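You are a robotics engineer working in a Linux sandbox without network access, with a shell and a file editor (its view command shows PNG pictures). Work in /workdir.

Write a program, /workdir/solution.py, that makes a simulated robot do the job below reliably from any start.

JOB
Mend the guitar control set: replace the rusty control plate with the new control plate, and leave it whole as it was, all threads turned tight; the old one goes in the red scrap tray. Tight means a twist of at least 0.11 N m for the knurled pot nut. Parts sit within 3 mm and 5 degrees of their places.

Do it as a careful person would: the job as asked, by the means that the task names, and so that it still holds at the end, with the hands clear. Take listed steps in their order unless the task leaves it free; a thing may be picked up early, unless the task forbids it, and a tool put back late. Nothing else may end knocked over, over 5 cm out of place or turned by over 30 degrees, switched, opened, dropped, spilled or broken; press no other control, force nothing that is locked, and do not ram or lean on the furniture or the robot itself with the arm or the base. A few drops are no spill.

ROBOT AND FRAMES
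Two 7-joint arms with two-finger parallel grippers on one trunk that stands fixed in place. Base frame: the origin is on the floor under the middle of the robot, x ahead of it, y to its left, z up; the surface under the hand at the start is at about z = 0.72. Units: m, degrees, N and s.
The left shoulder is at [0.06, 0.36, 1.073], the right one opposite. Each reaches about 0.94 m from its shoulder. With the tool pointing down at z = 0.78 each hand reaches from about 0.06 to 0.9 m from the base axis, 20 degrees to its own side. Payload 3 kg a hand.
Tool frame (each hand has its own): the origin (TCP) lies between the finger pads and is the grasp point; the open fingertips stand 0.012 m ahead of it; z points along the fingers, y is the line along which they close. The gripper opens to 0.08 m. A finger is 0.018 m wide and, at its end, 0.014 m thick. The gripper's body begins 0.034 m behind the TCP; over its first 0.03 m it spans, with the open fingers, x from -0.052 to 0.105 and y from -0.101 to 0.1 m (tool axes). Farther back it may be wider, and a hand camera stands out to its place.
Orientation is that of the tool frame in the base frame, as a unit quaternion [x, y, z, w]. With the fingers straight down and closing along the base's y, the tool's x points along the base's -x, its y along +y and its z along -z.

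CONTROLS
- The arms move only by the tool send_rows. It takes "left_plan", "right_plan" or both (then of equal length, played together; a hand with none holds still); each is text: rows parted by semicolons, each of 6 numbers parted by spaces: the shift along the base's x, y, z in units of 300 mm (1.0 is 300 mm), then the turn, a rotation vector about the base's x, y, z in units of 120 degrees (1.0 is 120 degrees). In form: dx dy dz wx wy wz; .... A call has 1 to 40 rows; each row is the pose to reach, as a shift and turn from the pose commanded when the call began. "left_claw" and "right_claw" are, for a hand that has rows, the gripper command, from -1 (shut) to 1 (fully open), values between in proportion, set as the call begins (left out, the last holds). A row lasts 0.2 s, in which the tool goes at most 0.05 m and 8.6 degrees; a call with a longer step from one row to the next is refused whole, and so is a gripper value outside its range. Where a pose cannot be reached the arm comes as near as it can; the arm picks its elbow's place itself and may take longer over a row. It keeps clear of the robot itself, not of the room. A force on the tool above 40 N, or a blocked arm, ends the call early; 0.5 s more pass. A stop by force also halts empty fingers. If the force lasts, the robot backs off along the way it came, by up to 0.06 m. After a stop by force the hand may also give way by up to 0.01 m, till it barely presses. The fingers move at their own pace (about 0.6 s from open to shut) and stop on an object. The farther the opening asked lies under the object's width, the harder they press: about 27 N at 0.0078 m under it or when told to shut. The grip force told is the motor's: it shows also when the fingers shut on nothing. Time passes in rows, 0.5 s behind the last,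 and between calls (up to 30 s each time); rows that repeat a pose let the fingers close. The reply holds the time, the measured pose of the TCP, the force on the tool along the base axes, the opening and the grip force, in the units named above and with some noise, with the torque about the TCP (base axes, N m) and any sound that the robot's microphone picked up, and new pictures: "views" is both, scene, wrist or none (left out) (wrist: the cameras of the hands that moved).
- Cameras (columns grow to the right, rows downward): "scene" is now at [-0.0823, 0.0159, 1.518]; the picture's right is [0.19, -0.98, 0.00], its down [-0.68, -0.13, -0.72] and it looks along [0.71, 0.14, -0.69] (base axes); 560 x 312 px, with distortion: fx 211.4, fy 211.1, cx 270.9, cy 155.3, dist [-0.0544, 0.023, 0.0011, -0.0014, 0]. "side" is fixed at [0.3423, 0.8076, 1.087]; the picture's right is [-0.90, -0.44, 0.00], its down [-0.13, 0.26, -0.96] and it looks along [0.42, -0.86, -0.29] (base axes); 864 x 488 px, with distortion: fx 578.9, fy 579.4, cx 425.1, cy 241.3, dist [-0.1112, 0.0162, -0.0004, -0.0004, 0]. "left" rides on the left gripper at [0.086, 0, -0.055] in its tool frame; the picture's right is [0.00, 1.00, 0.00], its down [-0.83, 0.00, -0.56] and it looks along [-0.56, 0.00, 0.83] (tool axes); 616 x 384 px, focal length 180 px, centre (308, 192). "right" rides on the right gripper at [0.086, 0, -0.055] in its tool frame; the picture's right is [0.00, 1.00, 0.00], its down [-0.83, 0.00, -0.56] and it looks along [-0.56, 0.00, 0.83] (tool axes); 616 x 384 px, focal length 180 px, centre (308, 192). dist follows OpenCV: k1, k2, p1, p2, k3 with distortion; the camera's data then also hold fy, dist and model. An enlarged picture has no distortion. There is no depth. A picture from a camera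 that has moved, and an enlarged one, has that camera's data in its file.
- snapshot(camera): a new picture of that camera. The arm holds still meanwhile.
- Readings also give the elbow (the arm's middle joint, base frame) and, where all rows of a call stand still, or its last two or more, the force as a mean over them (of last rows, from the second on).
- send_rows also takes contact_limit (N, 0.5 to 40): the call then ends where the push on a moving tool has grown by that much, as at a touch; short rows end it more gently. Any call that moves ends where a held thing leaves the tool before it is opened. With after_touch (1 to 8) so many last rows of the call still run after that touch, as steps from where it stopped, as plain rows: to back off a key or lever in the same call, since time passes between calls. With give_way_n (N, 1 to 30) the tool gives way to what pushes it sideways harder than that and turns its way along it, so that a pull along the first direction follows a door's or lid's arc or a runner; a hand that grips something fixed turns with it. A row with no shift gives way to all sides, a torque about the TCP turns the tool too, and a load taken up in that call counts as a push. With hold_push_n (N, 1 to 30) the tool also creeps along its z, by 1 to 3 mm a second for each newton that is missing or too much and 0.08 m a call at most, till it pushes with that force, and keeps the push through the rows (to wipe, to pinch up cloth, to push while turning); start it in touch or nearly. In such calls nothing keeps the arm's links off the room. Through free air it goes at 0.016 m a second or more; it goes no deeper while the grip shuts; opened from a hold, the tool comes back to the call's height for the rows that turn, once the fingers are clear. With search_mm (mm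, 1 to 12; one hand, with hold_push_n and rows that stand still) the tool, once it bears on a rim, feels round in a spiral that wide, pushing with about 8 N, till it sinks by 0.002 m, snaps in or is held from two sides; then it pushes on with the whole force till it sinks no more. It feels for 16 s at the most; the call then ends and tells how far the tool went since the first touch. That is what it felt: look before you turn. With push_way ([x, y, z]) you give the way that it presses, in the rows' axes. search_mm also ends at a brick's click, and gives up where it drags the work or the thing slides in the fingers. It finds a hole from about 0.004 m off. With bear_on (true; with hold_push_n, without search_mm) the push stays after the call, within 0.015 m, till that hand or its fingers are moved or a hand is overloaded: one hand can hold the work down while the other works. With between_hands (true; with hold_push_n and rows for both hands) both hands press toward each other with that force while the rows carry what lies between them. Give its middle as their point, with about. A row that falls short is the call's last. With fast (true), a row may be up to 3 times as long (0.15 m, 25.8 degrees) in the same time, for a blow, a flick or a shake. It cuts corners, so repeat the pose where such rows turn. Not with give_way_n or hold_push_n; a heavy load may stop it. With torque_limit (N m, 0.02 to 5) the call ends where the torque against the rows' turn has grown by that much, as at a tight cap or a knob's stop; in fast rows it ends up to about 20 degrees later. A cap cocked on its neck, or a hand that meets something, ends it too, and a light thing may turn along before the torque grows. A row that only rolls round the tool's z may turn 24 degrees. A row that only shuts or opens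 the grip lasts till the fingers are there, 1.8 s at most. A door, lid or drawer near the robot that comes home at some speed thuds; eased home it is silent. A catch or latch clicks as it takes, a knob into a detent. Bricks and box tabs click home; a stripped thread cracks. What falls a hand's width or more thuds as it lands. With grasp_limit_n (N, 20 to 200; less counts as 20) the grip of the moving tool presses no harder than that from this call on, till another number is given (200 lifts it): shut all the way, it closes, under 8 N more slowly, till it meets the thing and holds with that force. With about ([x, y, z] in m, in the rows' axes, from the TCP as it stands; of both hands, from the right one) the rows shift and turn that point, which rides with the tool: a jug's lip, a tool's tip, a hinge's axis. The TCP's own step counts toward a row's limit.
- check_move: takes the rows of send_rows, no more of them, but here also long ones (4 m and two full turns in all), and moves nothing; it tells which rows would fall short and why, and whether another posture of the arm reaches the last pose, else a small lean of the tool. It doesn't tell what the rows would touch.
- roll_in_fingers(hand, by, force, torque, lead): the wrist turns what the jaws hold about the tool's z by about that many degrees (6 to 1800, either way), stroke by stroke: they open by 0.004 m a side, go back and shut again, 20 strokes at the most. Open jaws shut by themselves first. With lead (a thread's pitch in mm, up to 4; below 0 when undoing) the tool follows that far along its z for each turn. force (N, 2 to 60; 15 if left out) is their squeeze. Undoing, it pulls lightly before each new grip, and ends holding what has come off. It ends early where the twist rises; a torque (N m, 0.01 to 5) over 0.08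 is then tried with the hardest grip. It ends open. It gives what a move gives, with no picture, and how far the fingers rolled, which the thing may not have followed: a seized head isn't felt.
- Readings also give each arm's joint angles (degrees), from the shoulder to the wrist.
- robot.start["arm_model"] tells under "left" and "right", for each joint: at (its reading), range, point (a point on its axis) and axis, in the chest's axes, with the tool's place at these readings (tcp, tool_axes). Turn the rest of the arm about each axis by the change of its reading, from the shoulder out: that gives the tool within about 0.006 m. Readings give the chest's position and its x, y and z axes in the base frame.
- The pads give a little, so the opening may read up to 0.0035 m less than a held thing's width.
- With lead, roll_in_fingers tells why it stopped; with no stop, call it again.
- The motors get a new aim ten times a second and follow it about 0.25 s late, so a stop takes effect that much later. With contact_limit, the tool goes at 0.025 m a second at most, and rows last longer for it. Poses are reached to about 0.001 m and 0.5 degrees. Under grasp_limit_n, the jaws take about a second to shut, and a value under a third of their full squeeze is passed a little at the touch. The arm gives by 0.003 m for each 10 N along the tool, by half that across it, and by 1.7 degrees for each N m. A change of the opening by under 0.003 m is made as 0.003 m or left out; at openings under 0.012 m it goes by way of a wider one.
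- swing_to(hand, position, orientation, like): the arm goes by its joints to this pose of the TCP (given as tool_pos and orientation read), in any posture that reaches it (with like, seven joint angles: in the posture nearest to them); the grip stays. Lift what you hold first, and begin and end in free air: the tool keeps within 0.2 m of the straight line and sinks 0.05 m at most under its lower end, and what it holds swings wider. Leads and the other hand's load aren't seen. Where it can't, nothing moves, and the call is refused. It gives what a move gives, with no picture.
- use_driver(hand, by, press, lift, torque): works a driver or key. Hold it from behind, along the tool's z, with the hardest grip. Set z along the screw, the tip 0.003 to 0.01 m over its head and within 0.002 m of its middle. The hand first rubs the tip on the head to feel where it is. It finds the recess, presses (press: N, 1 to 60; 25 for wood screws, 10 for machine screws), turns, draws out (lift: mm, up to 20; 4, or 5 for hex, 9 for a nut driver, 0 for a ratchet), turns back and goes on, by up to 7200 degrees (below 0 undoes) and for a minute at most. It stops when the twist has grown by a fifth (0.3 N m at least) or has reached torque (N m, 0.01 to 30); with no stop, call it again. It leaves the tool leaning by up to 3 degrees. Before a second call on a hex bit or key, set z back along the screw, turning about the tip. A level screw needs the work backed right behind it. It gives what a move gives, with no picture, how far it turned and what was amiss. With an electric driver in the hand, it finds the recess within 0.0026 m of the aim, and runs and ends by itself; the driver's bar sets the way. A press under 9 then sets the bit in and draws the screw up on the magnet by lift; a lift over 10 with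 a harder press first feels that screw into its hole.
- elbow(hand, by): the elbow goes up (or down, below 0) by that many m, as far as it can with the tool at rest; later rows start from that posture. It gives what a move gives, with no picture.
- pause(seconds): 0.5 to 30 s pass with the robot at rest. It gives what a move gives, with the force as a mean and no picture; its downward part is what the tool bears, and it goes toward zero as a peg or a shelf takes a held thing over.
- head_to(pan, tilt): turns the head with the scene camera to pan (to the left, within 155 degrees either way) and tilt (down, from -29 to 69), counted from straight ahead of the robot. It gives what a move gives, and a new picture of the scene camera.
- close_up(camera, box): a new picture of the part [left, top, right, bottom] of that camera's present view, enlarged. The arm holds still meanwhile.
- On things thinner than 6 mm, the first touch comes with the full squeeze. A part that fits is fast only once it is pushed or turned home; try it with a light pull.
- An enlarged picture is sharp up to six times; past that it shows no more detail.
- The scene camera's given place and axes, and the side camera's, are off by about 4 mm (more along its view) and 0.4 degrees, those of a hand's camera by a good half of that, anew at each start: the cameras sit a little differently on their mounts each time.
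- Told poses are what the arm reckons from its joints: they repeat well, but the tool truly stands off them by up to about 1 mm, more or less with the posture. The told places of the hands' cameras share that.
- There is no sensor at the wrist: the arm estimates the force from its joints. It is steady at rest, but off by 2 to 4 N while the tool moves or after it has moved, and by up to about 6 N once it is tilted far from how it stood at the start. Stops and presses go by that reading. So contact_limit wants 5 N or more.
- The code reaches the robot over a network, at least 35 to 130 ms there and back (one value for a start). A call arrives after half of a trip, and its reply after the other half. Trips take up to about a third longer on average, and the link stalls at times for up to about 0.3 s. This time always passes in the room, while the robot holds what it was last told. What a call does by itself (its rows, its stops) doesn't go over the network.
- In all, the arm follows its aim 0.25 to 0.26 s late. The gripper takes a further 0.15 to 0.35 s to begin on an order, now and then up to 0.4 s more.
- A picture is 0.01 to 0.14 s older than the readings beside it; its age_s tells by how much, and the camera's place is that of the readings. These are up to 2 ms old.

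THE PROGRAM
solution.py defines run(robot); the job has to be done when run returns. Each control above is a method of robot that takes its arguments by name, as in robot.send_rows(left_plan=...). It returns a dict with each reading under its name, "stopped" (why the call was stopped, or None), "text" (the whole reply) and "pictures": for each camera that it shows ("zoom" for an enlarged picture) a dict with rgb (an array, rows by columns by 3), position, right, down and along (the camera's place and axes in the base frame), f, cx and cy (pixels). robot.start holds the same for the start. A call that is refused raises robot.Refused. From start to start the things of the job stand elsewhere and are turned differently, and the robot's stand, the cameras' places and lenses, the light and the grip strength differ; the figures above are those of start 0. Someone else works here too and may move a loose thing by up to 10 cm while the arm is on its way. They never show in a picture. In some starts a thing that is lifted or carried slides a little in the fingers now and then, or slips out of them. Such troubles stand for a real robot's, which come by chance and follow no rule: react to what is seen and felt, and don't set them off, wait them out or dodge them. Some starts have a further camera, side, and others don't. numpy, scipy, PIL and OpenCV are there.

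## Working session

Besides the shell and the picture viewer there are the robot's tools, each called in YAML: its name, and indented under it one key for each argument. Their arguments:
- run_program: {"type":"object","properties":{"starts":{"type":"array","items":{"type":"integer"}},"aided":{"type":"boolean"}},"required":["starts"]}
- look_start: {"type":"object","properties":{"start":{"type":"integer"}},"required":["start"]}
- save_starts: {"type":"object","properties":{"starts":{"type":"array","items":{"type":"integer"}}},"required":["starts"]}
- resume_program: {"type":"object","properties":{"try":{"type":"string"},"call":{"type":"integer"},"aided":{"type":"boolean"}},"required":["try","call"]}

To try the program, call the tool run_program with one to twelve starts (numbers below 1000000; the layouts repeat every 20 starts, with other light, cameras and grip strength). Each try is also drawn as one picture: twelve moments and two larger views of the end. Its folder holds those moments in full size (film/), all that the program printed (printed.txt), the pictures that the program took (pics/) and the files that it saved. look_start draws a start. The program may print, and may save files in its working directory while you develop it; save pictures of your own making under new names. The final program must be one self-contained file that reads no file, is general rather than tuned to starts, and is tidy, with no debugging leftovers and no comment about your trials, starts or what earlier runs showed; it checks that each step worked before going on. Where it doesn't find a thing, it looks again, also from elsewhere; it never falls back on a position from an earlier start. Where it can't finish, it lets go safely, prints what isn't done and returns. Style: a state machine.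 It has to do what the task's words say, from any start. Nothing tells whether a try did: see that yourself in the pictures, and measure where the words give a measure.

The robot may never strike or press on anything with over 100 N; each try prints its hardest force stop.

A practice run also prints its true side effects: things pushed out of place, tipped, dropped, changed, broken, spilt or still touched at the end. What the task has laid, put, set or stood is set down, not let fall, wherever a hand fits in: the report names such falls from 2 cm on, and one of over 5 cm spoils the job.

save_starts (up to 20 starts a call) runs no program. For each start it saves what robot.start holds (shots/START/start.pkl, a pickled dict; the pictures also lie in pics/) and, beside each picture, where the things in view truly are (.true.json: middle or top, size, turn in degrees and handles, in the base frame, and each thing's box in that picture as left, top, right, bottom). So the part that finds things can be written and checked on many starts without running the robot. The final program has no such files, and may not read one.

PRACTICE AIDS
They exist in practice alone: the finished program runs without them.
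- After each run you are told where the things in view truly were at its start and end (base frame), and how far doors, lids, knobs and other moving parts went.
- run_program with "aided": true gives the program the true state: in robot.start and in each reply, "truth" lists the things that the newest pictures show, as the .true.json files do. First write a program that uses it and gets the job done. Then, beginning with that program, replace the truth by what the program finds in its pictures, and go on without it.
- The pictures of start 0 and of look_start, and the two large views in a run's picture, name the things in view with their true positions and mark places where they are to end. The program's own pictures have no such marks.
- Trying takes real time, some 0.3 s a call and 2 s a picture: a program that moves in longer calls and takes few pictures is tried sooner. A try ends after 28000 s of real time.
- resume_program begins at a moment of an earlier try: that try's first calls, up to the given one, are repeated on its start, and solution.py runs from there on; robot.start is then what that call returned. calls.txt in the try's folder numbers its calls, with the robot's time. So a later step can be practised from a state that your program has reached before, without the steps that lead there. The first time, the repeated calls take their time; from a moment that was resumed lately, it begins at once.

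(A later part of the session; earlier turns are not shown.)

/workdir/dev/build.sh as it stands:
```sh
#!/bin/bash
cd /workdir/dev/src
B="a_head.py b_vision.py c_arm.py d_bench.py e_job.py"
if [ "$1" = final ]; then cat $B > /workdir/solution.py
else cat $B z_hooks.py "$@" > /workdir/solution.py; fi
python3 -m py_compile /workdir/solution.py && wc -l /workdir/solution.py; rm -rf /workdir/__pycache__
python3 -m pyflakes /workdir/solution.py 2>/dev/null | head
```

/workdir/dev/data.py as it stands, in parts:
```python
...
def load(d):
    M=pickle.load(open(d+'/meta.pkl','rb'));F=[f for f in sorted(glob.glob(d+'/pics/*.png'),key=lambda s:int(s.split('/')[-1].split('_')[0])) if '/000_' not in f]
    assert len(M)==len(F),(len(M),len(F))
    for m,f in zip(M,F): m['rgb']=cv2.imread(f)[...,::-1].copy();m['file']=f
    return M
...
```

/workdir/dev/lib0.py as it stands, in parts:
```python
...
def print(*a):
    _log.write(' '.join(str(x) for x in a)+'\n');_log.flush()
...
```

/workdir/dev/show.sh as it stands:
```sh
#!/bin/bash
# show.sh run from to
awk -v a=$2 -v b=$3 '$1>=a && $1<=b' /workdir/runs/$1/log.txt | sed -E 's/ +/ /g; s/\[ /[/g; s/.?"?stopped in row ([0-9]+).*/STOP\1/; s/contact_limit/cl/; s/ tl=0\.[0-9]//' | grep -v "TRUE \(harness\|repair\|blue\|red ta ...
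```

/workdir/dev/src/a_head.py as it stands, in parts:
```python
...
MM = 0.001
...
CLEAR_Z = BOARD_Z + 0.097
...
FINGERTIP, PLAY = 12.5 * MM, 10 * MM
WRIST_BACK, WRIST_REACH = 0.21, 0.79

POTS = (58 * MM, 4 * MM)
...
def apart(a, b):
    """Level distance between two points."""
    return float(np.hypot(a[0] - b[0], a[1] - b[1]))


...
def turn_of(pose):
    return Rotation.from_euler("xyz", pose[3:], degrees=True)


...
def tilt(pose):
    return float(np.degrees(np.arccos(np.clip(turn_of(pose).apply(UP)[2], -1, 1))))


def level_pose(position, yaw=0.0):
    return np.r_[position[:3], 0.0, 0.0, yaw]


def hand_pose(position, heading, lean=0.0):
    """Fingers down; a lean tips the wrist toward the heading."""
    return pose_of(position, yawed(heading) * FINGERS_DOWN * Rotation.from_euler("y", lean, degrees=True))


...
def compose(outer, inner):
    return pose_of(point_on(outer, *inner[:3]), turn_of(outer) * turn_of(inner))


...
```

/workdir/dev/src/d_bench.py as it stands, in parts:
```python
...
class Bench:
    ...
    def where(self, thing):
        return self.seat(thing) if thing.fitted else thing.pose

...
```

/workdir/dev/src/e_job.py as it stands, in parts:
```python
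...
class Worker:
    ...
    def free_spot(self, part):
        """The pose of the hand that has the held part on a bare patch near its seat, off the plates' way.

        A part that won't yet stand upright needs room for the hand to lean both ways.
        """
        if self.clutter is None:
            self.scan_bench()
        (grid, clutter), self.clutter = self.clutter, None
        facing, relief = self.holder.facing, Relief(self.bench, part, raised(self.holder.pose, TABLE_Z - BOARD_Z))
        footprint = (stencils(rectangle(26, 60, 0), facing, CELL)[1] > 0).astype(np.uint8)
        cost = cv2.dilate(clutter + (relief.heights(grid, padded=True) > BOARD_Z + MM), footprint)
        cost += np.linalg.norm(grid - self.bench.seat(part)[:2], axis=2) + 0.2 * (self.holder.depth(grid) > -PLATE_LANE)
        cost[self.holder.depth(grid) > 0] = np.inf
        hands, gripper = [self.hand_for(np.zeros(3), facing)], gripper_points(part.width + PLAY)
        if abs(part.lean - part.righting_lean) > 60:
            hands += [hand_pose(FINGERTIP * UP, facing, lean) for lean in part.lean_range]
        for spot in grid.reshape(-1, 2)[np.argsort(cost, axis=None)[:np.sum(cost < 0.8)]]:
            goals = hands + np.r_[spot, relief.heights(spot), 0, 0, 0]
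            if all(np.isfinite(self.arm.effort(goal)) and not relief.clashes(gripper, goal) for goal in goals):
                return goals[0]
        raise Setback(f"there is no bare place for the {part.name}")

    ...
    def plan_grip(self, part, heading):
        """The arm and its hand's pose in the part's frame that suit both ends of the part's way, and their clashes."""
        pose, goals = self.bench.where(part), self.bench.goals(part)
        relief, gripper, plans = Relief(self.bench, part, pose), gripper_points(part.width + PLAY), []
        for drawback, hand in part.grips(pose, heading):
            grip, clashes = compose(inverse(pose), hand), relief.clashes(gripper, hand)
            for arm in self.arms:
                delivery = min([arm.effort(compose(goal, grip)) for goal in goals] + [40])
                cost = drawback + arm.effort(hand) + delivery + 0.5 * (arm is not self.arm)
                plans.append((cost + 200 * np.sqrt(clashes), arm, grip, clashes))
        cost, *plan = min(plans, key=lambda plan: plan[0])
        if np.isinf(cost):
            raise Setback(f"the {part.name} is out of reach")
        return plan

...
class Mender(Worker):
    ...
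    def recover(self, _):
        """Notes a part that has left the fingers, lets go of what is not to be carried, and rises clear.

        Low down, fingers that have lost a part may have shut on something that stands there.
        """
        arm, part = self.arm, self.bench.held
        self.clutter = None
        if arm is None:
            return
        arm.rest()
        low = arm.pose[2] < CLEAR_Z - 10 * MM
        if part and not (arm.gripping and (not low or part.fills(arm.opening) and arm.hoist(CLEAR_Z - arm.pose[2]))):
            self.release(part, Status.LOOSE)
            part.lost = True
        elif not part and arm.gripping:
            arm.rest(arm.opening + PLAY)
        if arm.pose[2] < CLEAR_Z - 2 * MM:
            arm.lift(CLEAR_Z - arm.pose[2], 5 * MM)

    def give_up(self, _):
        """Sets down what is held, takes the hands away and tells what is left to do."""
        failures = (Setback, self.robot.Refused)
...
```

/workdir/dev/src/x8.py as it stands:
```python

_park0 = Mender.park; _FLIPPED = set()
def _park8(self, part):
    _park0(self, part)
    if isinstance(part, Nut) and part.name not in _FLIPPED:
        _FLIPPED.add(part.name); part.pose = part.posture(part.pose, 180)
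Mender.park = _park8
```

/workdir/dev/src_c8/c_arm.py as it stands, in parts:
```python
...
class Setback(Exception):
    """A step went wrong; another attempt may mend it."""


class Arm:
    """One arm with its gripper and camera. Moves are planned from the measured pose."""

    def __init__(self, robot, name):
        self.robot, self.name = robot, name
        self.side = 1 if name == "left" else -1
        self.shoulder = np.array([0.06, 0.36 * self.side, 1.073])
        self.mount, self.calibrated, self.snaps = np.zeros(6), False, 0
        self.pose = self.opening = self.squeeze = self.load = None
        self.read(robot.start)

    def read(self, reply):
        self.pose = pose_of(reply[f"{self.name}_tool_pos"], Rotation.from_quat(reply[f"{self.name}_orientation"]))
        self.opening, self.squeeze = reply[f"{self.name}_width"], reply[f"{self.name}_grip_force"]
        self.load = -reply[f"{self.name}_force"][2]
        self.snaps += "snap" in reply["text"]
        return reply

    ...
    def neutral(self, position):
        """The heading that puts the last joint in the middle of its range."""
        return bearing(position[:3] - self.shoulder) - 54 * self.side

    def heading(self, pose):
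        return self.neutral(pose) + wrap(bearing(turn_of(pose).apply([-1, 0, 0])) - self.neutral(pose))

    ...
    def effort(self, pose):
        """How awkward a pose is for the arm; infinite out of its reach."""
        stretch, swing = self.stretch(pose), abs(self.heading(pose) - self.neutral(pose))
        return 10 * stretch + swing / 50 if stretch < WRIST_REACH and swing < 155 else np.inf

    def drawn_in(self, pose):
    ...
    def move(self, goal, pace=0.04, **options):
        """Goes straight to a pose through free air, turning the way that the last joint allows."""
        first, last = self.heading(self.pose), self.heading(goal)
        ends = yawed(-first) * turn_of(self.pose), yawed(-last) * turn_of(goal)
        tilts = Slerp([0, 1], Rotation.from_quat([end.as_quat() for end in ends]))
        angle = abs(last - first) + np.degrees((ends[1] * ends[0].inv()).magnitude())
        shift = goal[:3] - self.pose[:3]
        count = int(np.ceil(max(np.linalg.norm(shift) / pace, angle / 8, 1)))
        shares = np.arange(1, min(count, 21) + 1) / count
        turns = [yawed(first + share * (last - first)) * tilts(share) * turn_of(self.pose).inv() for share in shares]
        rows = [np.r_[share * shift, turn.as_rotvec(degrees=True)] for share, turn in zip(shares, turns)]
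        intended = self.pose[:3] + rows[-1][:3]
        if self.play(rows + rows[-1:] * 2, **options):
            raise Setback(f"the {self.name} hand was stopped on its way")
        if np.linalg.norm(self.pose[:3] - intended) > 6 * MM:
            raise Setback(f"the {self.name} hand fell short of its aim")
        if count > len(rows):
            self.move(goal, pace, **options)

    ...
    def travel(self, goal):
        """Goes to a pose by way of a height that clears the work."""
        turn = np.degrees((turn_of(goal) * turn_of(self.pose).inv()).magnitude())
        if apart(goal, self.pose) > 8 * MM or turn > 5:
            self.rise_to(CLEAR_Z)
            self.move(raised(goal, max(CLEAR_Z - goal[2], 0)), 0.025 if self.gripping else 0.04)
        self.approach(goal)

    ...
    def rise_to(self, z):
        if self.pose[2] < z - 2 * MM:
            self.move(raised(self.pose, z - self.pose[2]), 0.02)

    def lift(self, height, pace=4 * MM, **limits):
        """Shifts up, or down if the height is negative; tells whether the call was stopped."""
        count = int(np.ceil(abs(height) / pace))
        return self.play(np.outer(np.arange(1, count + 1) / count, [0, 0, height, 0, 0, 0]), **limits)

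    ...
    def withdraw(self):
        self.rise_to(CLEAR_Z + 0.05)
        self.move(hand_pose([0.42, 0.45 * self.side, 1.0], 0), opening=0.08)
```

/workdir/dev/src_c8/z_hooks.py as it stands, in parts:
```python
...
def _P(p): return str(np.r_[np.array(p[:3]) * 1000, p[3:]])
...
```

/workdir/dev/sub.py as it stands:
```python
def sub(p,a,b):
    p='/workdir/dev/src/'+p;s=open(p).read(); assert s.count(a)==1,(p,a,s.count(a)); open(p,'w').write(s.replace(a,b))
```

```bash
cd /workdir/dev; ./show.sh 043_start168 236 283 400 | grep -v "TRUE [nrs]\|knob" | sed -E "s/ g=.*Mz=[-0-9.]+//" | cut -c1-200 | grep -v "1 \[0. 0. 0. 0. 0. 0.\]"; grep -h "out of reach" /workdir/runs/043_start168/log.txt | head -1 | sed 's/.*Mz//'
```

```text
 236 406.1 r 3 [0.2 0.1 -3.4 0.2 -0.2 0.3] {'cl': 9} -> [583.8 -85.1 803.6] h=89.7 w=32.6 
 237 409.5 r 14 [0. 0. -14. 0. 0. 0.] {'cl': 5} -> [583.9 -84.8 789. ] h=89.7 w=32.6 
 238 410.7 r 3 [0.2 -0.3 0.4 -0.3 0.3 0.3] -> [584.1 -85.8 790. ] h=90.2 w=32.6 
 239 411.9 r 3 [0. 0.7 -0.6 0.2 -0.2 -0.2] -> [584.5 -84.3 789.2] h=89.8 w=32.6 
 240 415.6 r 20 [0. 0. -20. 0. 0. 0.] {'cl': 5} -> [584.6 -84.8 777. ] h=89.8 w=32.6 STOP16
 241 415.6 fit PLATE [241] q=0.86 [584.8 -81.2 769.8 0.3 0.1 -90.3] d [-0. -0.4 0.2 0.3 0. 0. ] 
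 243 418.4 r 5 [0. 0. 50. 0. 0. 0.] -> [584.1 -84.3 826.6] h=89.8 w=42.5 
 244 418.4 fit PLATE [244] q=0.94 [584.8 -81. 769.5 0.2 0.2 -90.4] d [0.5 0.1 -0.5 0.2 0.2 -0.1] 
 244 418.4 == pick_up outer nut
 246 425.1 r 23 [-119.8 -118.3 -0.6 -30.5 -46.9 106.8] -> [464.4 -203.2 826.3] h=204.5 tl=47.6 w=24.8 
 247 426.4 r 3 [-5.8 -5.1 -0.3 1.2 -2. 5.4] -> [458.8 -208. 826.5] h=209.9 tl=50.1 w=24.8 
 248 429.9 r 4 [-0.2 -0.3 -41.3 -0.1 0.1 -0.2] {'cl': 12} -> [459.4 -208.8 785.2] h=209.7 tl=49.7 w=24.8 
 249 429.9 fit NUT [249] q=0.74 [462.7 -205.6 726. 180. 0. 0.2] d [0.1 0.4 0. 0. 0. 0.2] 
 250 431.4 r 3 [-0.6 1. 0. 0. -0.3 0.1] -> [458.4 -207.9 785.2] h=209.6 tl=49.7 w=24.8 
 251 432.9 r 11 [0.4 0.1 -43. 0.1 -0.3 0.3] {'cl': 9} -> [459.3 -207.8 786.3] h=209.5 tl=49.7 w=24.8 ['right hand out of reach, approached as far as the arm can: row 1 (row 1: joint 2, 5 at its end (1
 251 432.9 !! SETBACK pick_up the right hand fell short of its aim
 251 432.9 == recover outer nut
 253 435.9 r 8 [0. 0. 39.8 0. 0. 0. ] -> [458.6 -207.4 825.3] h=209.7 tl=49.6 w=24.8 
 253 435.9 == pick_up outer nut
 255 439.4 r 4 [-0. -0.3 -40.1 0.1 -0.3 0.1] {'cl': 12} -> [459.3 -208.7 786.4] h=210.3 tl=49.7 w=24.8 
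 256 439.4 fit NUT [256] q=0.71 [462.6 -205.7 726. 180. 0. -0.1] d [-0.1 -0.1 0. 0. 0. -0.3] 
 257 440.9 r 3 [-0.6 0.8 0. 0.1 -0.2 -0.9] -> [459.3 -208.4 787.3] h=209.7 tl=49.7 w=24.8 
 258 441.7 r 3 [-0.6 0.5 -0.9 0. -0.3 -0.4] -> [459.3 -208.4 787.3] h=209.7 tl=49.7 w=24.8 ['right hand out of reach, approached as far as the arm can: row 1 (row 1: joint 2, 5 at its end (1 is at the
 259 442.9 r 12 [-0.6 0.5 -45.1 0. -0.3 -0.4] {'cl': 9} -> [460.5 -208.5 780. ] h=209.3 tl=49.3 w=24.8 ['right hand out of reach, approached as far as the arm can: row 3 (row 3: joint 2, 5 at its end 
 259 442.9 !! SETBACK pick_up the right hand fell short of its aim
 259 442.9 == recover outer nut
 261 446.3 r 10 [0. 0. 45.9 0. 0. 0. ] -> [460.6 -208.7 825.4] h=209.3 tl=49.3 w=24.8 
 261 446.3 == pick_up outer nut
 263 448.6 r 4 [-2.3 1.8 0.7 0. -0.7 -14.9] -> [458.3 -207.3 826.7] h=194.5 tl=50.2 w=24.8 
 264 450.4 r 4 [-0. 0.5 -41.5 -0.3 0.1 -0.1] {'cl': 12} -> [458.5 -206.5 800.7] h=194.7 tl=49.6 w=24.8 ['right hand out of reach, approached as far as the arm can: row 2 (row 2: joint 5 at its end (1 
 264 450.4 !! SETBACK pick_up the right hand fell short of its aim
 264 450.4 == recover outer nut
 266 453.0 r 6 [0. 0. 25.3 0. 0. 0. ] -> [458.1 -206.6 826. ] h=194.8 tl=49.8 w=24.8 
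 266 453.0 == pick_up outer nut
 268 455.5 r 4 [0.2 -0.3 -40.7 0.1 -0. 0.1] {'cl': 12} -> [458.2 -206.4 799.8] h=194.8 tl=50.0 w=24.8 ['right hand out of reach, approached as far as the arm can: row 2 (row 2: joint 5 at its end (1 i
 268 455.5 !! SETBACK pick_up the right hand fell short of its aim
 268 455.5 == recover outer nut
 270 458.1 r 6 [0. 0. 26.1 0. 0. 0. ] -> [458.2 -206.9 825.5] h=194.8 tl=50.0 w=24.8 
 270 458.1 == pick_up outer nut
 272 460.5 r 4 [0.3 -1.1 0.6 0.1 0. 15.1] -> [459.1 -207.6 826.3] h=209.8 tl=49.9 w=24.8 
 273 463.8 r 4 [-0.4 -0.3 -41.1 -0. -0.2 -0.2] {'cl': 12} -> [458.9 -208.4 785.8] h=209.5 tl=49.9 w=24.8 
 274 463.8 fit NUT [274] q=0.78 [462.5 -205.6 726. 180. 0. 0.3] d [-0.1 0.1 0. 0. 0. 0.4] 
 275 465.2 r 3 [-0.3 0.6 0. 0.1 -0.1 0.7] -> [458.1 -207.6 784.8] h=210.0 tl=49.8 w=24.8 
 276 466.4 r 3 [0.5 -0.2 1. 0.1 -0.1 0.1] -> [458.2 -207.5 785.9] h=210.6 tl=49.9 w=24.8 
 277 468.2 r 11 [0.4 -0.3 -43.7 0.1 -0.1 -0.4] {'cl': 9} -> [459. -208.8 782.7] h=210.6 tl=49.9 w=24.8 ['right hand out of reach, approached as far as the arm can: row 2 (row 2: joint 2, 5 at its end 
 277 468.2 !! SETBACK pick_up the right hand fell short of its aim
 277 468.2 == recover outer nut
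 279 471.4 r 9 [0. 0. 43.4 0. 0. 0. ] -> [459.7 -208.1 825.4] h=210.5 tl=49.8 w=24.8 
 279 471.4 == pick_up outer nut
 281 473.6 r 4 [-1.6 1.4 0.6 0.1 -0.1 -15.8] -> [458.1 -207.2 826.6] h=194.4 tl=49.8 w=24.8 
 282 475.4 r 4 [0.1 0.5 -41.4 -0.2 -0.3 0.1] {'cl': 12} -> [457.9 -205.8 801. ] h=194.2 tl=49.9 w=24.8 ['right hand out of reach, approached as far as the arm can: row 2 (row 2: joint 5 at its end (1 
 282 475.4 !! SETBACK pick_up the right hand fell short of its aim
 282 475.4 == give_up outer nut
 282 475.4 == recover 
=-0.04 ['right hand out of reach, approached as far as the arm can: row 1 (row 1: joint 2, 5 at its end (1 is at the shoulder); short by 0.006 m and 1.0 degrees)']
```

```bash
cd /workdir/dev; ./show.sh 043_start164 590 615 400 | grep -v "TRUE [nrs]\|knob" | sed -E "s/ g=.*Mz=[-0-9.]+//" | cut -c1-150 | grep -v "1 \[0. 0. 0. 0. 0. 0.\]"; grep "==\|TRUE knurled pot nut.* \(90\|180\)$" /workdir/runs/043_start164/log.txt | awk '$1>330&&$1<500' | cut -c1-90; echo; grep "==\|TRUE knurled pot nut.* \(90\|180\)$" /workdir/runs/043_start163/log.txt | awk '$1>440' | cut -c1-90; python3 - <<'EOF'
import pickle
s=pickle.load(open('/workdir/shots/0/start.pkl','rb'))
m=s['arm_model']['right']
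print(m if not isinstance(m,dict) else {k:v for k,v in m.items()})
EOF
```

```text
 590 1010.7 r 3 [0.3 -0.2 -6.9 0.1 -0.2 0.1] {'cl': 12} -> [585.4 12.6 819. ] h=-0.7 w=24.9 
 591 1010.7 TRUE knurled pot nut [0.585, 0.012, 0.775] -151.0 0
 591 1010.7 fit HOLDER [591] q=0.82 [585.8 70.3 729. 0. 0. -90.3] d [-0.6 -0.2 0. 0. 0. 0.5] 
 592 1010.7 fit NUT [592] q=0.77 [585.5 12.3 771.7 0. 0. -90.3] d [0. 0. -0.3 0. 0. 0. ] 
 592 1010.7 == pick_up middle nut
 593 1012.8 r 5 [0. 0. 57. -0. 0. -0.] -> [585.4 12.5 876.2] h=-0.8 w=24.9 
 594 1016.4 r 15 [-165.4 -462.5 123.8 0.1 0.3 0.8] o=80 -> [420. -450.6 1000.3] h=0.0 w=80.0 
 596 1023.0 l 23 [24.1 -195. -110.7 37. 15.7 -129.6] -> [444.5 254.5 889.3] h=-133.7 tl=31.8 w=24.9 
 597 1026.4 l 14 [13.9 -111.4 -63.3 2.8 -19.4 -75.8] -> [458.6 142.7 826.1] h=-210.5 tl=50.2 w=24.9 
 598 1028.2 l 4 [-0.2 0.4 -40.9 -0.1 0.3 -0. ] {'cl': 12} -> [459.2 143.5 799.8] h=-210.5 tl=49.6 w=24.9 ['left hand out of reach, approached as far a
 598 1028.2 !! SETBACK pick_up the left hand fell short of its aim
 598 1028.2 == recover middle nut
 600 1030.8 l 6 [0. 0. 26.4 0. 0. 0. ] -> [458.3 143.8 826.2] h=-210.4 tl=49.6 w=24.9 
 600 1030.8 == pick_up middle nut
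 602 1033.3 l 4 [0.1 -0.6 -41. -0.3 -0.3 0.1] {'cl': 12} -> [459.4 143.1 800.7] h=-210.3 tl=49.7 w=24.9 ['left hand out of reach, approached as far as
 602 1033.3 !! SETBACK pick_up the left hand fell short of its aim
 602 1033.3 == recover middle nut
 604 1035.9 l 6 [0. 0. 25.2 0. 0. 0. ] -> [459.1 143.2 825.8] h=-210.5 tl=49.6 w=24.9 
 604 1035.9 == pick_up middle nut
 606 1038.3 l 4 [-0.6 0.1 -40.6 -0.3 -0.3 0.1] {'cl': 12} -> [458.7 142.9 802.1] h=-210.0 tl=50.0 w=24.9 ['left hand out of reach, approached as far a
 606 1038.3 !! SETBACK pick_up the left hand fell short of its aim
 606 1038.3 == recover middle nut
 608 1040.7 l 5 [0. 0. 23.9 0. 0. 0. ] -> [458.4 143. 825.7] h=-210.0 tl=50.0 w=24.9 
 608 1040.7 == pick_up middle nut
 610 1043.4 l 6 [-0.5 -2. 0.3 0.3 -0.2 29.9] -> [457.9 140.9 826.2] h=-180.6 tl=50.1 w=24.9 
 611 1046.0 l 4 [-0.1 -0. -41. -0.1 0.1 0.2] {'cl': 12} -> [457.8 141. 785.1] h=-180.2 tl=50.1 w=24.9 
 612 1046.0 fit NUT [612] q=0.83 [462.4 140.6 726. 180. 0. 0.4] d [0.1 -0.2 0. 0. 0. 0.4] 
 613 1049.0 l 11 [0.1 -0.4 -42.9 -0. 0.1 0.2] {'cl': 9} -> [458.3 140.6 742. ] h=-180.2 tl=50.1 w=24.9 
 614 1051.6 l 15 [0. 0. -15. 0. 0. 0.] {'cl': 5} -> [458.3 140.6 734.5] h=-180.2 tl=50.1 w=24.9 STOP10
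 615 1052.5 l 1 [0. 0. 0.8 0. 0. 0. ] -> [458.3 140.4 735.7] h=-180.2 tl=50.1 w=24.9 
 331  570.9       TRUE knurled pot nut [0.462, -0.054, 0.723] -112.0 180
 331  570.9 == pick_up outer nut
 345  592.3 == start_nut outer nut
 360  619.8       TRUE knurled pot nut [0.585, 0.012, 0.775] -157.0 180
 368  629.1 == recover outer nut
 370  632.5 == park outer nut
 372  634.9       TRUE knurled pot nut [0.456, 0.073, 0.88] -157.0 180
 379  649.9       TRUE knurled pot nut [0.386, -0.122, 0.723] -157.0 180
 379  649.9 == pick_up outer nut
 391  671.4 == park outer nut
 395  682.3 == recover outer nut
 398  685.1 == find outer nut
 400  686.8       TRUE knurled pot nut [0.463, -0.065, 0.723] -65.0 180
 404  692.3 == pick_up outer nut
 414  711.7 == start_nut outer nut
 417  715.5       TRUE knurled pot nut [0.585, 0.012, 0.816] -65.0 180
 430  740.3       TRUE knurled pot nut [0.585, 0.012, 0.775] -112.0 180
 437  747.9 == recover outer nut
 439  751.3 == find holder
 443  756.3       TRUE knurled pot nut [0.586, 0.07, 0.838] -22.0 180
 443  756.3 == park outer nut
 452  774.2 == pick_up outer nut
 465  797.5 == park outer nut
 475  818.7       TRUE knurled pot nut [0.389, -0.105, 0.727] 90.0 90
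 475  818.7 == pick_up outer nut
 489  841.6 == park outer nut
 499  858.8 == pick_up outer nut

 490  823.7 == pick_up middle nut
 503  848.8 == start_nut middle nut
 522  878.8 == tighten_nut middle nut
 608 1008.5 == pick_up outer knob
 619 1026.3 == fit_knob outer knob
 629 1041.2 == press_knob outer knob
 636 1052.5 == pick_up middle knob
 640 1058.5 == recover middle knob
 642 1061.7 == find middle knob
 648 1068.4 == pick_up middle knob
 659 1088.0 == fit_knob middle knob
 669 1103.2 == press_knob middle knob
 676 1114.5 == inspect 
{'at': [15.86, -5.27, 5.18, 135.83, 0.64, 49.42, 20.6], 'range': [[-164.0, 164.0], [-99.0, 99.0], [-164.0, 164.0], [6.0, 174.0], [-164.0, 164.0], [-33.0, 179.0], [-209.0, 119.0]], 'point': [[0.06, -0.36, 0.0], [0.06, -0.36, 0.0], [0.0321, -0.3679, 0.3147], [0.1087, -0.3384, 0.3222], [0.4316, -0.216, 0.1351], [0.4316, -0.216, 0.1351], [0.514, -0.185, 0.0281]], 'axis': [[0.0, 0.0, 1.0], [-0.2732, 0.962, 0.0], [-0.0884, -0.0251, 0.9958], [-0.3587, 0.9334, -0.0083], [0.7109, 0.2674, -0.6505], [-0.3519, 0.936, 0.0002], [0.0001, 0.0002, -1.0]], 'slides': [False, False, False, False, False, False, False], 'tcp': [0.514, -0.185, -0.0719], 'tool_axes': [[-1.0, -0.0001, -0.0001], [-0.0001, 1.0, 0.0002], [0.0001, 0.0002, -1.0]]}
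```

```bash
cd /workdir/dev; grep "==\|SETBACK\|TRUE knurled pot nut" /workdir/runs/043_start163/log.txt | awk '$1>400&&$1<525' | cut -c1-100 | tail -32
```

```text
 413  700.1 == start_nut outer nut
 416  703.8       TRUE knurled pot nut [0.734, -0.089, 0.816] -160.0 0
 428  725.7       TRUE knurled pot nut [0.733, -0.09, 0.78] 143.0 0
 429  725.7 == tighten_nut outer nut
 489  823.7       TRUE knurled pot nut [0.733, -0.09, 0.775] -29.0 0
 490  823.7 == pick_up middle nut
 503  848.8 == start_nut middle nut
 506  852.7       TRUE knurled pot nut [0.733, -0.036, 0.816] 66.0 0
 520  877.3       TRUE knurled pot nut [0.734, -0.036, 0.78] -152.0 0
 522  878.8 == tighten_nut middle nut
```

```bash
cd /workdir/dev; grep "==\|SETBACK\|TRUE knurled pot nut" /workdir/runs/043_start163/log.txt | awk '$1>125&&$1<215' | cut -c1-100 | tail -14;  cat > /tmp/ed.py <<'EOF'
from sub import sub
sub('c_arm.py', '''        self.mount, self.calibrated, self.snaps = np.zeros(6), False, 0
''', '''        self.mount, self.calibrated, self.snaps, self.misses = np.zeros(6), False, 0, []
''')
sub('c_arm.py', '''        """How awkward a pose is for the arm; infinite out of its reach."""
        stretch, swing = self.stretch(pose), abs(self.heading(pose) - self.neutral(pose))
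        return 10 * stretch + swing / 50 if stretch < WRIST_REACH and swing < 155 else np.inf
''', '''        """How awkward a pose is for the arm: infinite out of its reach, and great near a pose that it has missed."""
        stretch, swing = self.stretch(pose), abs(self.heading(pose) - self.neutral(pose))
        if stretch > WRIST_REACH or swing > 155:
            return np.inf
        misses = sum(apart(pose, miss) < 0.06 and angle_between(pose, miss) < 40 for miss in self.misses)
        return 10 * abs(stretch - WRIST_EASE) + swing / 50 + MISS_EFFORT * misses
''')
sub('c_arm.py', '''            raise Setback(f"the {self.name} hand fell short of its aim")
''', '''            self.misses.append(goal)
            raise Setback(f"the {self.name} hand fell short of its aim")
''')
sub('c_arm.py', '''        turn = np.degrees((turn_of(goal) * turn_of(self.pose).inv()).magnitude())
        if apart(goal, self.pose) > 8 * MM or turn > 5:
''', '''        if apart(goal, self.pose) > 8 * MM or angle_between(goal, self.pose) > 5:
''')
sub('a_head.py', '''WRIST_BACK, WRIST_REACH = 0.21, 0.79
''', '''WRIST_BACK, WRIST_EASE, WRIST_REACH, MISS_EFFORT = 0.21, 0.45, 0.79, 300
''')
sub('a_head.py', '''def level_pose(''', '''def angle_between(a, b):
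    return float(np.degrees((turn_of(a) * turn_of(b).inv()).magnitude()))


def level_pose(''')
sub('e_job.py', '''if all(np.isfinite(self.arm.effort(goal)) and not''', '''if all(self.arm.effort(goal) < MISS_EFFORT and not''')
sub('e_job.py', '''        pose, goals = self.bench.where(part), self.bench.goals(part)
''', '''        pose = self.bench.where(part)
        goals = self.bench.goals(part) if tilt(pose) < 45 else []
''')
sub('e_job.py', '''delivery = min([arm.effort(compose(goal, grip)) for goal in goals] + [40])''', '''delivery = min([arm.effort(compose(goal, grip)) for goal in goals] + [35.5])''')
EOF
sed -i 's/\[35.5\]/[35]/' /tmp/ed.py; PYTHONPATH=. python3 /tmp/ed.py; ./build.sh x8.py
```

```text
 127  216.9       TRUE knurled pot nut [0.734, -0.035, 0.775] -90.0 0
 127  216.9       TRUE knurled pot nut [0.613, -0.157, 0.723] 66.0 0
 127  216.9 == undo_nut middle nut
 181  305.6 == park middle nut
 185  315.5 !! SETBACK park the right hand was stopped on its way
 185  315.5 == recover middle nut
 188  318.7 == find middle nut
 190  320.3       TRUE knurled pot nut [0.584, 0.007, 0.723] 66.0 0
 194  325.3 == pick_up rusty plate
 202  340.9 == scrap_plate rusty plate
 213  359.7 == check_tray rusty plate
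1616 /workdir/solution.py
```

run_program:
  starts: [168,184,162]
  aided: true

```text
start 168: the program ran to its end; ended at 575 s after 320 calls; force stops 0; side effects: none; picture: runs/044_start168/film.png
truly, at the start (base frame, m): new control plate middle [0.545, 0.115, 0.739], turned -90.0 degrees; knurled pot nut middle [0.585, -0.084, 0.775], turned -90.0 degrees; knurled control knob middle [0.585, -0.084, 0.79], turned -90.0 degrees; knurled pot nut middle [0.585, -0.138, 0.775], turned -90.0 degrees; knurled control knob middle [0.585, -0.138, 0.79], turned -90.0 degrees; rusty control plate middle [0.585, -0.08, 0.771], turned -90.0 degrees; scrap tray top [0.595, -0.28, 0.733], turned -90.0 degrees; red scrap tray middle [0.595, -0.28, 0.74], turned -90.0 degrees; harness holder middle [0.585, -0.08, 0.761], turned -90.0 degrees; repair parts board middle [0.595, -0.08, 0.729], turned -90.0 degrees; blue flannel middle [0.73, -0.501, 0.737], its own corners [[0.7, -0.428, 0.721], [0.656, -0.529, 0.722], [0.753, -0.597, 0.727], [0.804, -0.421, 0.723]], 30% lying open
truly, at the end (base frame, m): new control plate middle [0.584, -0.081, 0.771], turned -90.0 degrees; knurled pot nut middle [0.433, -0.04, 0.723], turned 66.0 degrees; knurled control knob middle [0.429, -0.123, 0.73], turned -90.0 degrees; knurled pot nut middle [0.459, -0.181, 0.723], turned 93.0 degrees; knurled control knob middle [0.462, -0.122, 0.73], turned -90.0 degrees; rusty control plate middle [0.596, -0.28, 0.734], turned 180.0 degrees; scrap tray top [0.595, -0.28, 0.733], turned -90.0 degrees; harness holder middle [0.583, -0.081, 0.761], turned -91.0 degrees; red scrap tray middle [0.595, -0.28, 0.74], turned -90.0 degrees; repair parts board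 middle [0.595, -0.08, 0.729], turned -90.0 degrees; repair leaflet middle [0.851, -0.045, 0.853], turned -91.0 degrees; blue flannel middle [0.73, -0.501, 0.737], its own corners [[0.7, -0.428, 0.721], [0.656, -0.529, 0.722], [0.753, -0.597, 0.727], [0.804, -0.421, 0.723]], 30% lying open
! 304 park the left hand fell short of its aim
! 306 park the left hand fell short of its aim
! 308 park the left hand fell short of its aim
! 310 park the left hand fell short of its aim
! 312 park the left hand fell short of its aim
! 314 park the left hand fell short of its aim
! 316 park the left hand fell short of its aim
Stopped: the left hand fell short of its aim. Not done: outer nut, middle nut, outer knob, middle knob.
calls 320 t 575.2 cpu 23

start 184: the program ran to its end; ended at 1360 s after 812 calls; force stops 0; side effects: none; picture: runs/044_start184/film.png
truly, at the start (base frame, m): new control plate middle [0.545, 0.265, 0.739], turned -90.0 degrees; knurled pot nut middle [0.585, 0.066, 0.775], turned -90.0 degrees; knurled control knob middle [0.585, 0.066, 0.79], turned -90.0 degrees; knurled pot nut middle [0.585, 0.012, 0.775], turned -90.0 degrees; knurled control knob middle [0.585, 0.012, 0.79], turned -90.0 degrees; rusty control plate middle [0.585, 0.07, 0.771], turned -90.0 degrees; scrap tray top [0.595, -0.13, 0.733], turned -90.0 degrees; red scrap tray middle [0.595, -0.13, 0.74], turned -90.0 degrees; repair leaflet middle [0.818, 0.003, 0.853], turned -90.0 degrees; harness holder middle [0.585, 0.07, 0.761], turned -90.0 degrees; repair parts board middle [0.595, 0.07, 0.729], turned -90.0 degrees; blue flannel middle [0.73, -0.351, 0.737], its own corners [[0.7, -0.278, 0.721], [0.656, -0.378, 0.722], [0.753, -0.447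, 0.727], [0.804, -0.271, 0.723]], 30% lying open
truly, at the end (base frame, m): new control plate middle [0.585, 0.071, 0.771], turned -90.0 degrees; knurled pot nut middle [0.585, 0.067, 0.775], turned -138.0 degrees; knurled control knob middle [0.585, 0.067, 0.79], turned -91.0 degrees; knurled pot nut middle [0.585, 0.013, 0.775], turned 39.0 degrees; knurled control knob middle [0.585, 0.013, 0.79], turned -93.0 degrees; rusty control plate middle [0.599, -0.13, 0.734], turned -180.0 degrees; scrap tray top [0.596, -0.13, 0.733], turned -90.0 degrees; blue flannel middle [0.73, -0.351, 0.737], its own corners [[0.7, -0.278, 0.721], [0.656, -0.378, 0.722], [0.753, -0.447, 0.727], [0.804, -0.271, 0.723]], 30% lying open
! 354 start_nut the outer nut is upside down
! 598 start_nut the middle nut is upside down
The new plate is on, the nuts are tight, the knobs are fast and the rusty plate is in the tray.
calls 812 t 1360.4 cpu 34

start 162: the program ran to its end; ended at 1450 s after 869 calls; force stops 1, the hardest at 40 N; side effects: none; picture: runs/044_start162/film.png
truly, at the start (base frame, m): new control plate middle [0.545, 0.165, 0.739], turned -90.0 degrees; knurled pot nut middle [0.585, -0.034, 0.775], turned -90.0 degrees; knurled control knob middle [0.585, -0.034, 0.79], turned -90.0 degrees; knurled pot nut middle [0.585, -0.088, 0.775], turned -90.0 degrees; knurled control knob middle [0.585, -0.088, 0.79], turned -90.0 degrees; rusty control plate middle [0.585, -0.03, 0.771], turned -90.0 degrees; scrap tray top [0.595, -0.23, 0.733], turned -90.0 degrees; red scrap tray middle [0.595, -0.23, 0.74], turned -90.0 degrees; harness holder middle [0.585, -0.03, 0.761], turned -90.0 degrees; repair parts board middle [0.595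, -0.03, 0.729], turned -90.0 degrees; repair leaflet middle [0.844, -0.12, 0.853], turned -89.0 degrees; blue flannel middle [0.73, -0.451, 0.737], its own corners [[0.7, -0.378, 0.721], [0.656, -0.479, 0.722], [0.753, -0.547, 0.727], [0.804, -0.371, 0.723]], 30% lying open
truly, at the end (base frame, m): new control plate middle [0.585, -0.033, 0.771], turned -90.0 degrees; knurled pot nut middle [0.586, -0.037, 0.775], turned 168.0 degrees; knurled control knob middle [0.586, -0.037, 0.79], turned -69.0 degrees; knurled pot nut middle [0.585, -0.091, 0.775], turned 167.0 degrees; knurled control knob middle [0.585, -0.091, 0.79], turned -89.0 degrees; rusty control plate middle [0.596, -0.231, 0.734], turned -180.0 degrees; scrap tray top [0.595, -0.23, 0.733], turned -90.0 degrees; red scrap tray middle [0.595, -0.23, 0.74], turned -90.0 degrees; blue flannel middle [0.73, -0.451, 0.737], its own corners [[0.7, -0.378, 0.721], [0.656, -0.479, 0.722], [0.753, -0.547, 0.727], [0.804, -0.371, 0.723]], 30% lying open
! 245 pick_up the new plate is not in the fingers
! 363 start_nut the outer nut is upside down
! 604 start_nut the middle nut is upside down
The new plate is on, the nuts are tight, the knobs are fast and the rusty plate is in the tray.
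calls 869 t 1450.4 cpu 45
```

```bash
cd /workdir/dev; ./show.sh 044_start168 244 320 400 | grep -v "TRUE [nrs]\|knob" | sed -E "s/ g=.*Mz=[-0-9.]+//; s/hand out of reach, approached as far as the arm can//" | cut -c1-170 | grep -v "1 \[0. 0. 0. 0. 0. 0.\]" | awk '$1<262 || $1>284' | head -62
```

```text
 245 444.3 l 11 [0.1 -0.3 -35.1 -0.3 0. -69.9] -> [584.6 -80.8 829.1] h=-233.7 w=79.9 
 246 444.3 fit HOLDER [238, 240, 242, 244, 246] q=0.82 [584.1 -81. 729. 0. 0. -90.6] d [-0.3 -0.3 0. 0. 0. 0. ] [0. -0.6 2.5 0.1 -0.1 0. ]
 246 444.3 fit HOLDER [238, 240, 242, 244, 246] q=0.87 [584.1 -81. 729. 0. 0. -90.7] d [0. 0. 0. 0. 0. -0.] [0.1 -0.5 2.7 0.1 -0.1 0.1]
 246 444.3 fit HOLDER [238, 240, 242, 244, 246] q=0.87 [584.1 -81. 729. 0. 0. -90.7] d [0. -0. 0. 0. 0. -0.] [0.2 -0.4 2.7 0.1 -0.1 0.1]
 246 444.3 fit HOLDER [238, 240, 242, 244, 246] q=0.64 [584.1 -81. 729. 0. 0. 89.2] d [-0.3 -0.4 0. 0. 0. -0.2] [1.2 -0.8 2.8 -0. -0.4 0. ]
 246 444.3 fit HOLDER [238, 240, 242, 244, 246] q=0.71 [584.1 -81.1 729. 0. 0. 89.3] d [0. -0. 0. 0. 0. 0.2] [0.5 -0.6 2.8 0.1 -0.2 0.1]
 246 444.3 fit HOLDER [238, 240, 242, 244, 246] q=0.70 [584.1 -81.1 729. 0. 0. 89.3] d [0. 0. 0. 0. 0. 0.] [0.2 -0.4 2.7 0.1 -0.2 0.1]
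 248 451.8 l 23 [-55. 92.7 -2.9 0. -0.2 165.7] -> [529.2 12. 826.2] h=-68.4 w=0.0 
 249 453.6 l 6 [-7.3 13.1 -0.2 0.1 0.5 24. ] -> [521.7 25.2 826.5] h=-44.3 w=0.0 
 250 455.7 l 4 [0.2 -0.1 -27.6 -0. -0.6 -0.1] {'cl': 12} -> [522.2 24.9 798.1] h=-44.3 w=0.0 
 251 455.7 fit PLATE [251] q=0.91 [522.9 25.6 734.5 20.6 -0.5 -89.2] d [0.4 0.5 0. 0. 0. 0.2] 
 252 458.1 l 8 [0. 0. -35. 0. 0. 0.] {'cl': 9} -> [521.9 25. 763.3] h=-44.3 w=0.0 
 253 462.0 l 30 [0. 0. -30. 0. 0. 0.] {'cl': 5} -> [522.8 25.3 751.2] h=-44.3 w=0.0 STOP16
 254 467.6 l 25 [-32.5 38. 0. 0. 0. 0. ] {'hold_push_n': 9, 'push_way': [0, 0, -1]} -> [490.6 61.2 744.1] h=-44.5 w=0.0 
 255 469.6 l 7 [0. 0. 81.9 0. 0. -0. ] -> [489.9 63.3 821.2] h=-44.3 w=0.0 
 255 469.6 == find new plate
 256 470.8 l 3 [0. 0. 4.8 0. -0. 0. ] -> [489.8 63.3 826. ] h=-44.3 w=0.0 
 257 473.0 l 8 [-29.6 -10.6 78. -0.2 0.4 43.6] -> [460.5 52.6 904. ] h=-0.8 w=0.0 
 259 475.9 l 11 [33. 18.5 -0. -0. 0.2 -69.9] -> [492.8 71.3 904.2] h=-70.8 w=0.0 
 261 480.2 l 18 [-3.8 -35.7 -0.2 0.3 -0.2 126.8] -> [489.1 35. 903.9] h=56.1 w=0.0 
 285 524.5 l 3 [0.5 0.1 0.1 0.2 -0.2 0.4] -> [584.2 -85.3 795. ] h=-90.8 tl=1.6 w=32.6 
 286 528.2 l 20 [0. 0. -20. 0. 0. 0.] {'cl': 5} -> [584.2 -85.2 783.1] h=-90.8 tl=1.6 w=32.6 STOP16
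 287 528.2 fit PLATE [287] q=0.94 [584.4 -81.1 770.1 0.4 -0.2 -90.6] d [0. 0.3 0.2 0.1 -0. -0. ] 
 289 531.3 l 5 [0. 0. 50. -0. 0. -0.] -> [584. -84.9 833.3] h=-90.8 tl=1.6 w=42.5 
 290 531.3 fit PLATE [290] q=0.98 [584.5 -81.4 769.4 -0.3 -0.5 -90.5] d [0.4 -0.1 -0.6 -0.3 -0.5 0.2] 
 290 531.3 == pick_up outer nut
 292 536.6 l 16 [-124.5 -123.4 -7.2 46. -27.4 -55.7] -> [459.8 -209. 825.7] h=-150.5 tl=49.6 w=24.4 
 293 539.2 l 4 [-0.3 0.6 -40.5 0.3 -0.3 -0.1] {'cl': 12} -> [459.6 -208.2 785.4] h=-150.7 tl=50.4 w=24.4 
 294 539.2 fit NUT [294] q=0.84 [464.6 -205.8 726. 180. 0. -0.9] d [1.3 0.4 0. 0. 0. -0.9] 
 295 540.6 l 3 [1.1 0.3 0. -0.4 0.2 -1.1] -> [460.2 -207.3 785.5] h=-151.6 tl=50.1 w=24.4 
 296 541.8 l 3 [0.5 -0.6 -0.1 0.2 0.2 0.3] -> [461.4 -208.1 785.4] h=-151.8 tl=49.7 w=24.4 
 297 544.6 l 11 [-0.7 0.2 -43.2 0.2 -0.2 0.2] {'cl': 9} -> [460.5 -208.3 742.2] h=-151.7 tl=49.9 w=24.4 
 298 547.3 l 15 [0. 0. -15. 0. 0. 0.] {'cl': 5} -> [460.6 -207.9 735.2] h=-151.7 tl=49.9 w=24.4 STOP10
 299 548.1 l 1 [0. 0. 0.8 0. 0. 0. ] -> [460.7 -207.8 736.4] h=-151.7 tl=49.9 w=24.4 
 300 548.1 fit NUT [300] q=0.61 [465. -205.8 726. 180. 0. -1.7] d [0.4 -0. 0. 0. 0. -0.8] 
 302 551.9 l 9 [0. 0. 35. 0. 0. 0.] {'cl': 20} -> [460.2 -207.8 771.1] h=-151.5 tl=50.4 w=14.4 
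 302 551.9 == park outer nut
 302 551.9 - free_spot outer nut
 303 553.5 l 5 [0. 0. 54.9 -0. -0. -0. ] -> [460.2 -207.8 826. ] h=-151.5 tl=50.4 w=14.4 
 304 555.3 l 23 [-4.9 103.4 50.9 -49.1 0.2 115.6] -> [458.8 -182.6 837.8] h=-122.3 tl=40.5 w=14.4 ['left : row 6 (row 6: the arm would meet the other arm; short by 0.005 
 304 555.3 !! SETBACK park the left hand fell short of its aim
 304 555.3 == recover outer nut
 305 556.1 == park outer nut
 305 556.1 - free_spot outer nut
 306 556.9 l 23 [-4.8 103. 50.9 -42.8 -23.6 115.5] -> [459. -182.8 838.1] h=-122.2 tl=40.5 w=14.4 ['left : row 1 (row 1: the arm would meet the other arm; short by 0.005 
 306 556.9 !! SETBACK park the left hand fell short of its aim
 306 556.9 == recover outer nut
 307 557.7 == park outer nut
 307 557.7 - free_spot outer nut
 308 558.5 l 23 [-4.8 103. 50.9 -42.8 -23.6 115.5] -> [459. -182.8 838.1] h=-122.2 tl=40.5 w=14.4 ['left : row 1 (row 1: the arm would meet the other arm; short by 0.005 
 308 558.5 !! SETBACK park the left hand fell short of its aim
 308 558.5 == recover outer nut
 309 559.3 == park outer nut
 309 559.3 - free_spot outer nut
 310 560.1 l 23 [-4.8 103. 50.9 -42.8 -23.6 115.5] -> [459. -182.8 838.1] h=-122.2 tl=40.5 w=14.4 ['left : row 1 (row 1: the arm would meet the other arm; short by 0.005 
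 310 560.1 !! SETBACK park the left hand fell short of its aim
 310 560.1 == recover outer nut
 311 561.0 == park outer nut
 311 561.0 - free_spot outer nut
 312 561.8 l 23 [-4.8 103. 50.9 -42.8 -23.6 115.5] -> [459. -182.8 838.1] h=-122.2 tl=40.5 w=14.4 ['left : row 1 (row 1: the arm would meet the other arm; short by 0.005 
 312 561.8 !! SETBACK park the left hand fell short of its aim
 312 561.8 == recover outer nut
```

```bash
cd /workdir/dev; cat > /tmp/ed.py <<'EOF'
from sub import sub
sub('c_arm.py', '''    """A step went wrong; another attempt may mend it."""
''', '''    """A step went wrong; another attempt may mend it."""


class Miss(Setback):
    """The arm fell short of a pose."""
''')
sub('c_arm.py', '''raise Setback(f"the {self.name} hand fell short of its aim")''', '''raise Miss(f"the {self.name} hand fell short of its aim")''')
sub('c_arm.py', '''        self.mount, self.calibrated, self.snaps, self.misses''', '''        self.home = hand_pose([0.42, 0.45 * self.side, 1.0], 0)
        self.mount, self.calibrated, self.snaps, self.misses''')
sub('c_arm.py', '''        self.move(hand_pose([0.42, 0.45 * self.side, 1.0], 0), opening=0.08)
''', '''        self.move(self.home, opening=0.08)

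    def unwind(self):
        """Rises, and swings home by its joints into a posture like the one in which it began."""
        if self.pose[2] < CLEAR_Z + 0.1:
            self.lift(CLEAR_Z + 0.12 - self.pose[2], 0.02)
        self.read(self.robot.swing_to(hand=self.name, position=self.home[:3].tolist(),
                                      orientation=turn_of(self.home).as_quat().tolist(),
                                      like=list(self.robot.start[f"{self.name}_joint angles"])))
''')
sub('c_arm.py', '''        return 10 * abs(stretch - WRIST_EASE) + swing / 50 + MISS_EFFORT * misses
''', '''        crossing = max(-self.side * pose[1] - 0.12, 0)
        return 10 * abs(stretch - WRIST_EASE) + swing / 50 + 300 * crossing + MISS_EFFORT * misses
''')
sub('e_job.py', '''            arm.lift(CLEAR_Z - arm.pose[2], 5 * MM)
''', '''            arm.lift(CLEAR_Z - arm.pose[2], 5 * MM)
        if isinstance(self.trouble, Miss):
            arm.unwind()
''')
EOF
PYTHONPATH=. python3 /tmp/ed.py; cat > src/x7.py <<'EOF'

def _run(robot):
    arm = Arm(robot, 'left'); _T['job'] = None
    print(robot.start['left_joint angles'])
    robot.start = dict(robot.start); robot.start['left_joint angles'] = [1.5, -22.6, 0.3, 142.9, 0.1, 59.7, 1.9]
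    arm.unwind()
    print(_T['r']['text'][:700])
    arm.travel(hand_pose([.45, -.1, .83], 0, -30)); print(_T['r']['left_joint angles'], arm.opening)
EOF
./build.sh x7.py
```

```text
1633 /workdir/solution.py
```

resume_program:
  try: "044_start168"
  call: 305
  aided: true

```text
start 168: the program ran to its end; ended at 557 s after 2 calls; force stops 0; side effects: cp nut1 is still touched; picture: runs/045_start168/film.png
truly, at the start (base frame, m): new control plate middle [0.545, 0.115, 0.739], turned -90.0 degrees; knurled pot nut middle [0.585, -0.084, 0.775], turned -90.0 degrees; knurled control knob middle [0.585, -0.084, 0.79], turned -90.0 degrees; knurled pot nut middle [0.585, -0.138, 0.775], turned -90.0 degrees; knurled control knob middle [0.585, -0.138, 0.79], turned -90.0 degrees; rusty control plate middle [0.585, -0.08, 0.771], turned -90.0 degrees; scrap tray top [0.595, -0.28, 0.733], turned -90.0 degrees; red scrap tray middle [0.595, -0.28, 0.74], turned -90.0 degrees; harness holder middle [0.585, -0.08, 0.761], turned -90.0 degrees; repair parts board middle [0.595, -0.08, 0.729], turned -90.0 degrees; blue flannel middle [0.73, -0.501, 0.737], its own corners [[0.7, -0.428, 0.721], [0.656, -0.529, 0.722], [0.753, -0.597, 0.727], [0.804, -0.421, 0.723]], 30% lying open
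truly, at the end (base frame, m): new control plate middle [0.584, -0.081, 0.771], turned -90.0 degrees; knurled pot nut middle [0.433, -0.04, 0.723], turned 66.0 degrees; knurled control knob middle [0.429, -0.123, 0.73], turned -90.0 degrees; knurled pot nut middle [0.46, -0.181, 0.825], turned 96.0 degrees; knurled control knob middle [0.462, -0.122, 0.73], turned -90.0 degrees; rusty control plate middle [0.596, -0.28, 0.734], turned 180.0 degrees; scrap tray top [0.595, -0.28, 0.733], turned -90.0 degrees; harness holder middle [0.583, -0.081, 0.761], turned -91.0 degrees; red scrap tray middle [0.595, -0.28, 0.74], turned -90.0 degrees; repair parts board middle [0.595, -0.08, 0.729], turned -90.0 degrees; repair leaflet middle [0.851, -0.045, 0.853], turned -91.0 degrees; blue flannel middle [0.73, -0.501, 0.737], its own corners [[0.7, -0.428, 0.721], [0.656, -0.529, 0.722], [0.753, -0.597, 0.727], [0.804, -0.421, 0.723]], 30% lying open
[53.0, 53.5, 14.4, 73.6, -45.0, 83.5, -40.4]
 g
    _T['n'] += 1; r = f(**a)
                      ~^^^^^
           ~~~~~~~~~~~~^^
Refused: it found no way there; nothing moved

calls 2 t 556.9 cpu 0
```

```bash
cd /workdir/dev; cat > src/x7.py <<'EOF'

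def _run(robot):
    arm = Arm(robot, 'left'); _T['job'] = None
    def t(name, f):
        try: f(); print(name, 'ok', _P(arm.pose), _T['r']['left_joint angles'])
        except Exception as e: print(name, 'FAIL', e, _P(arm.pose), [l[:200] for l in _T['r']['text'].split('\n') if 'reach' in l])
    t('side', lambda: arm.move(arm.pose + [0, .15, 0.02, 0, 0, 0]))
    t('up', lambda: arm.rise_to(.93))
    t('swing', lambda: arm.read(robot.swing_to(hand='left', position=arm.home[:3].tolist(), orientation=turn_of(arm.home).as_quat().tolist(), like=[1.5, -22.6, 0.3, 142.9, 0.1, 59.7, 1.9])))
    t('home', lambda: arm.move(arm.home))
    t('go', lambda: arm.travel(hand_pose([.45, -.1, .83], 0, -30)))
EOF
./build.sh x7.py
```

```text
1636 /workdir/solution.py
```

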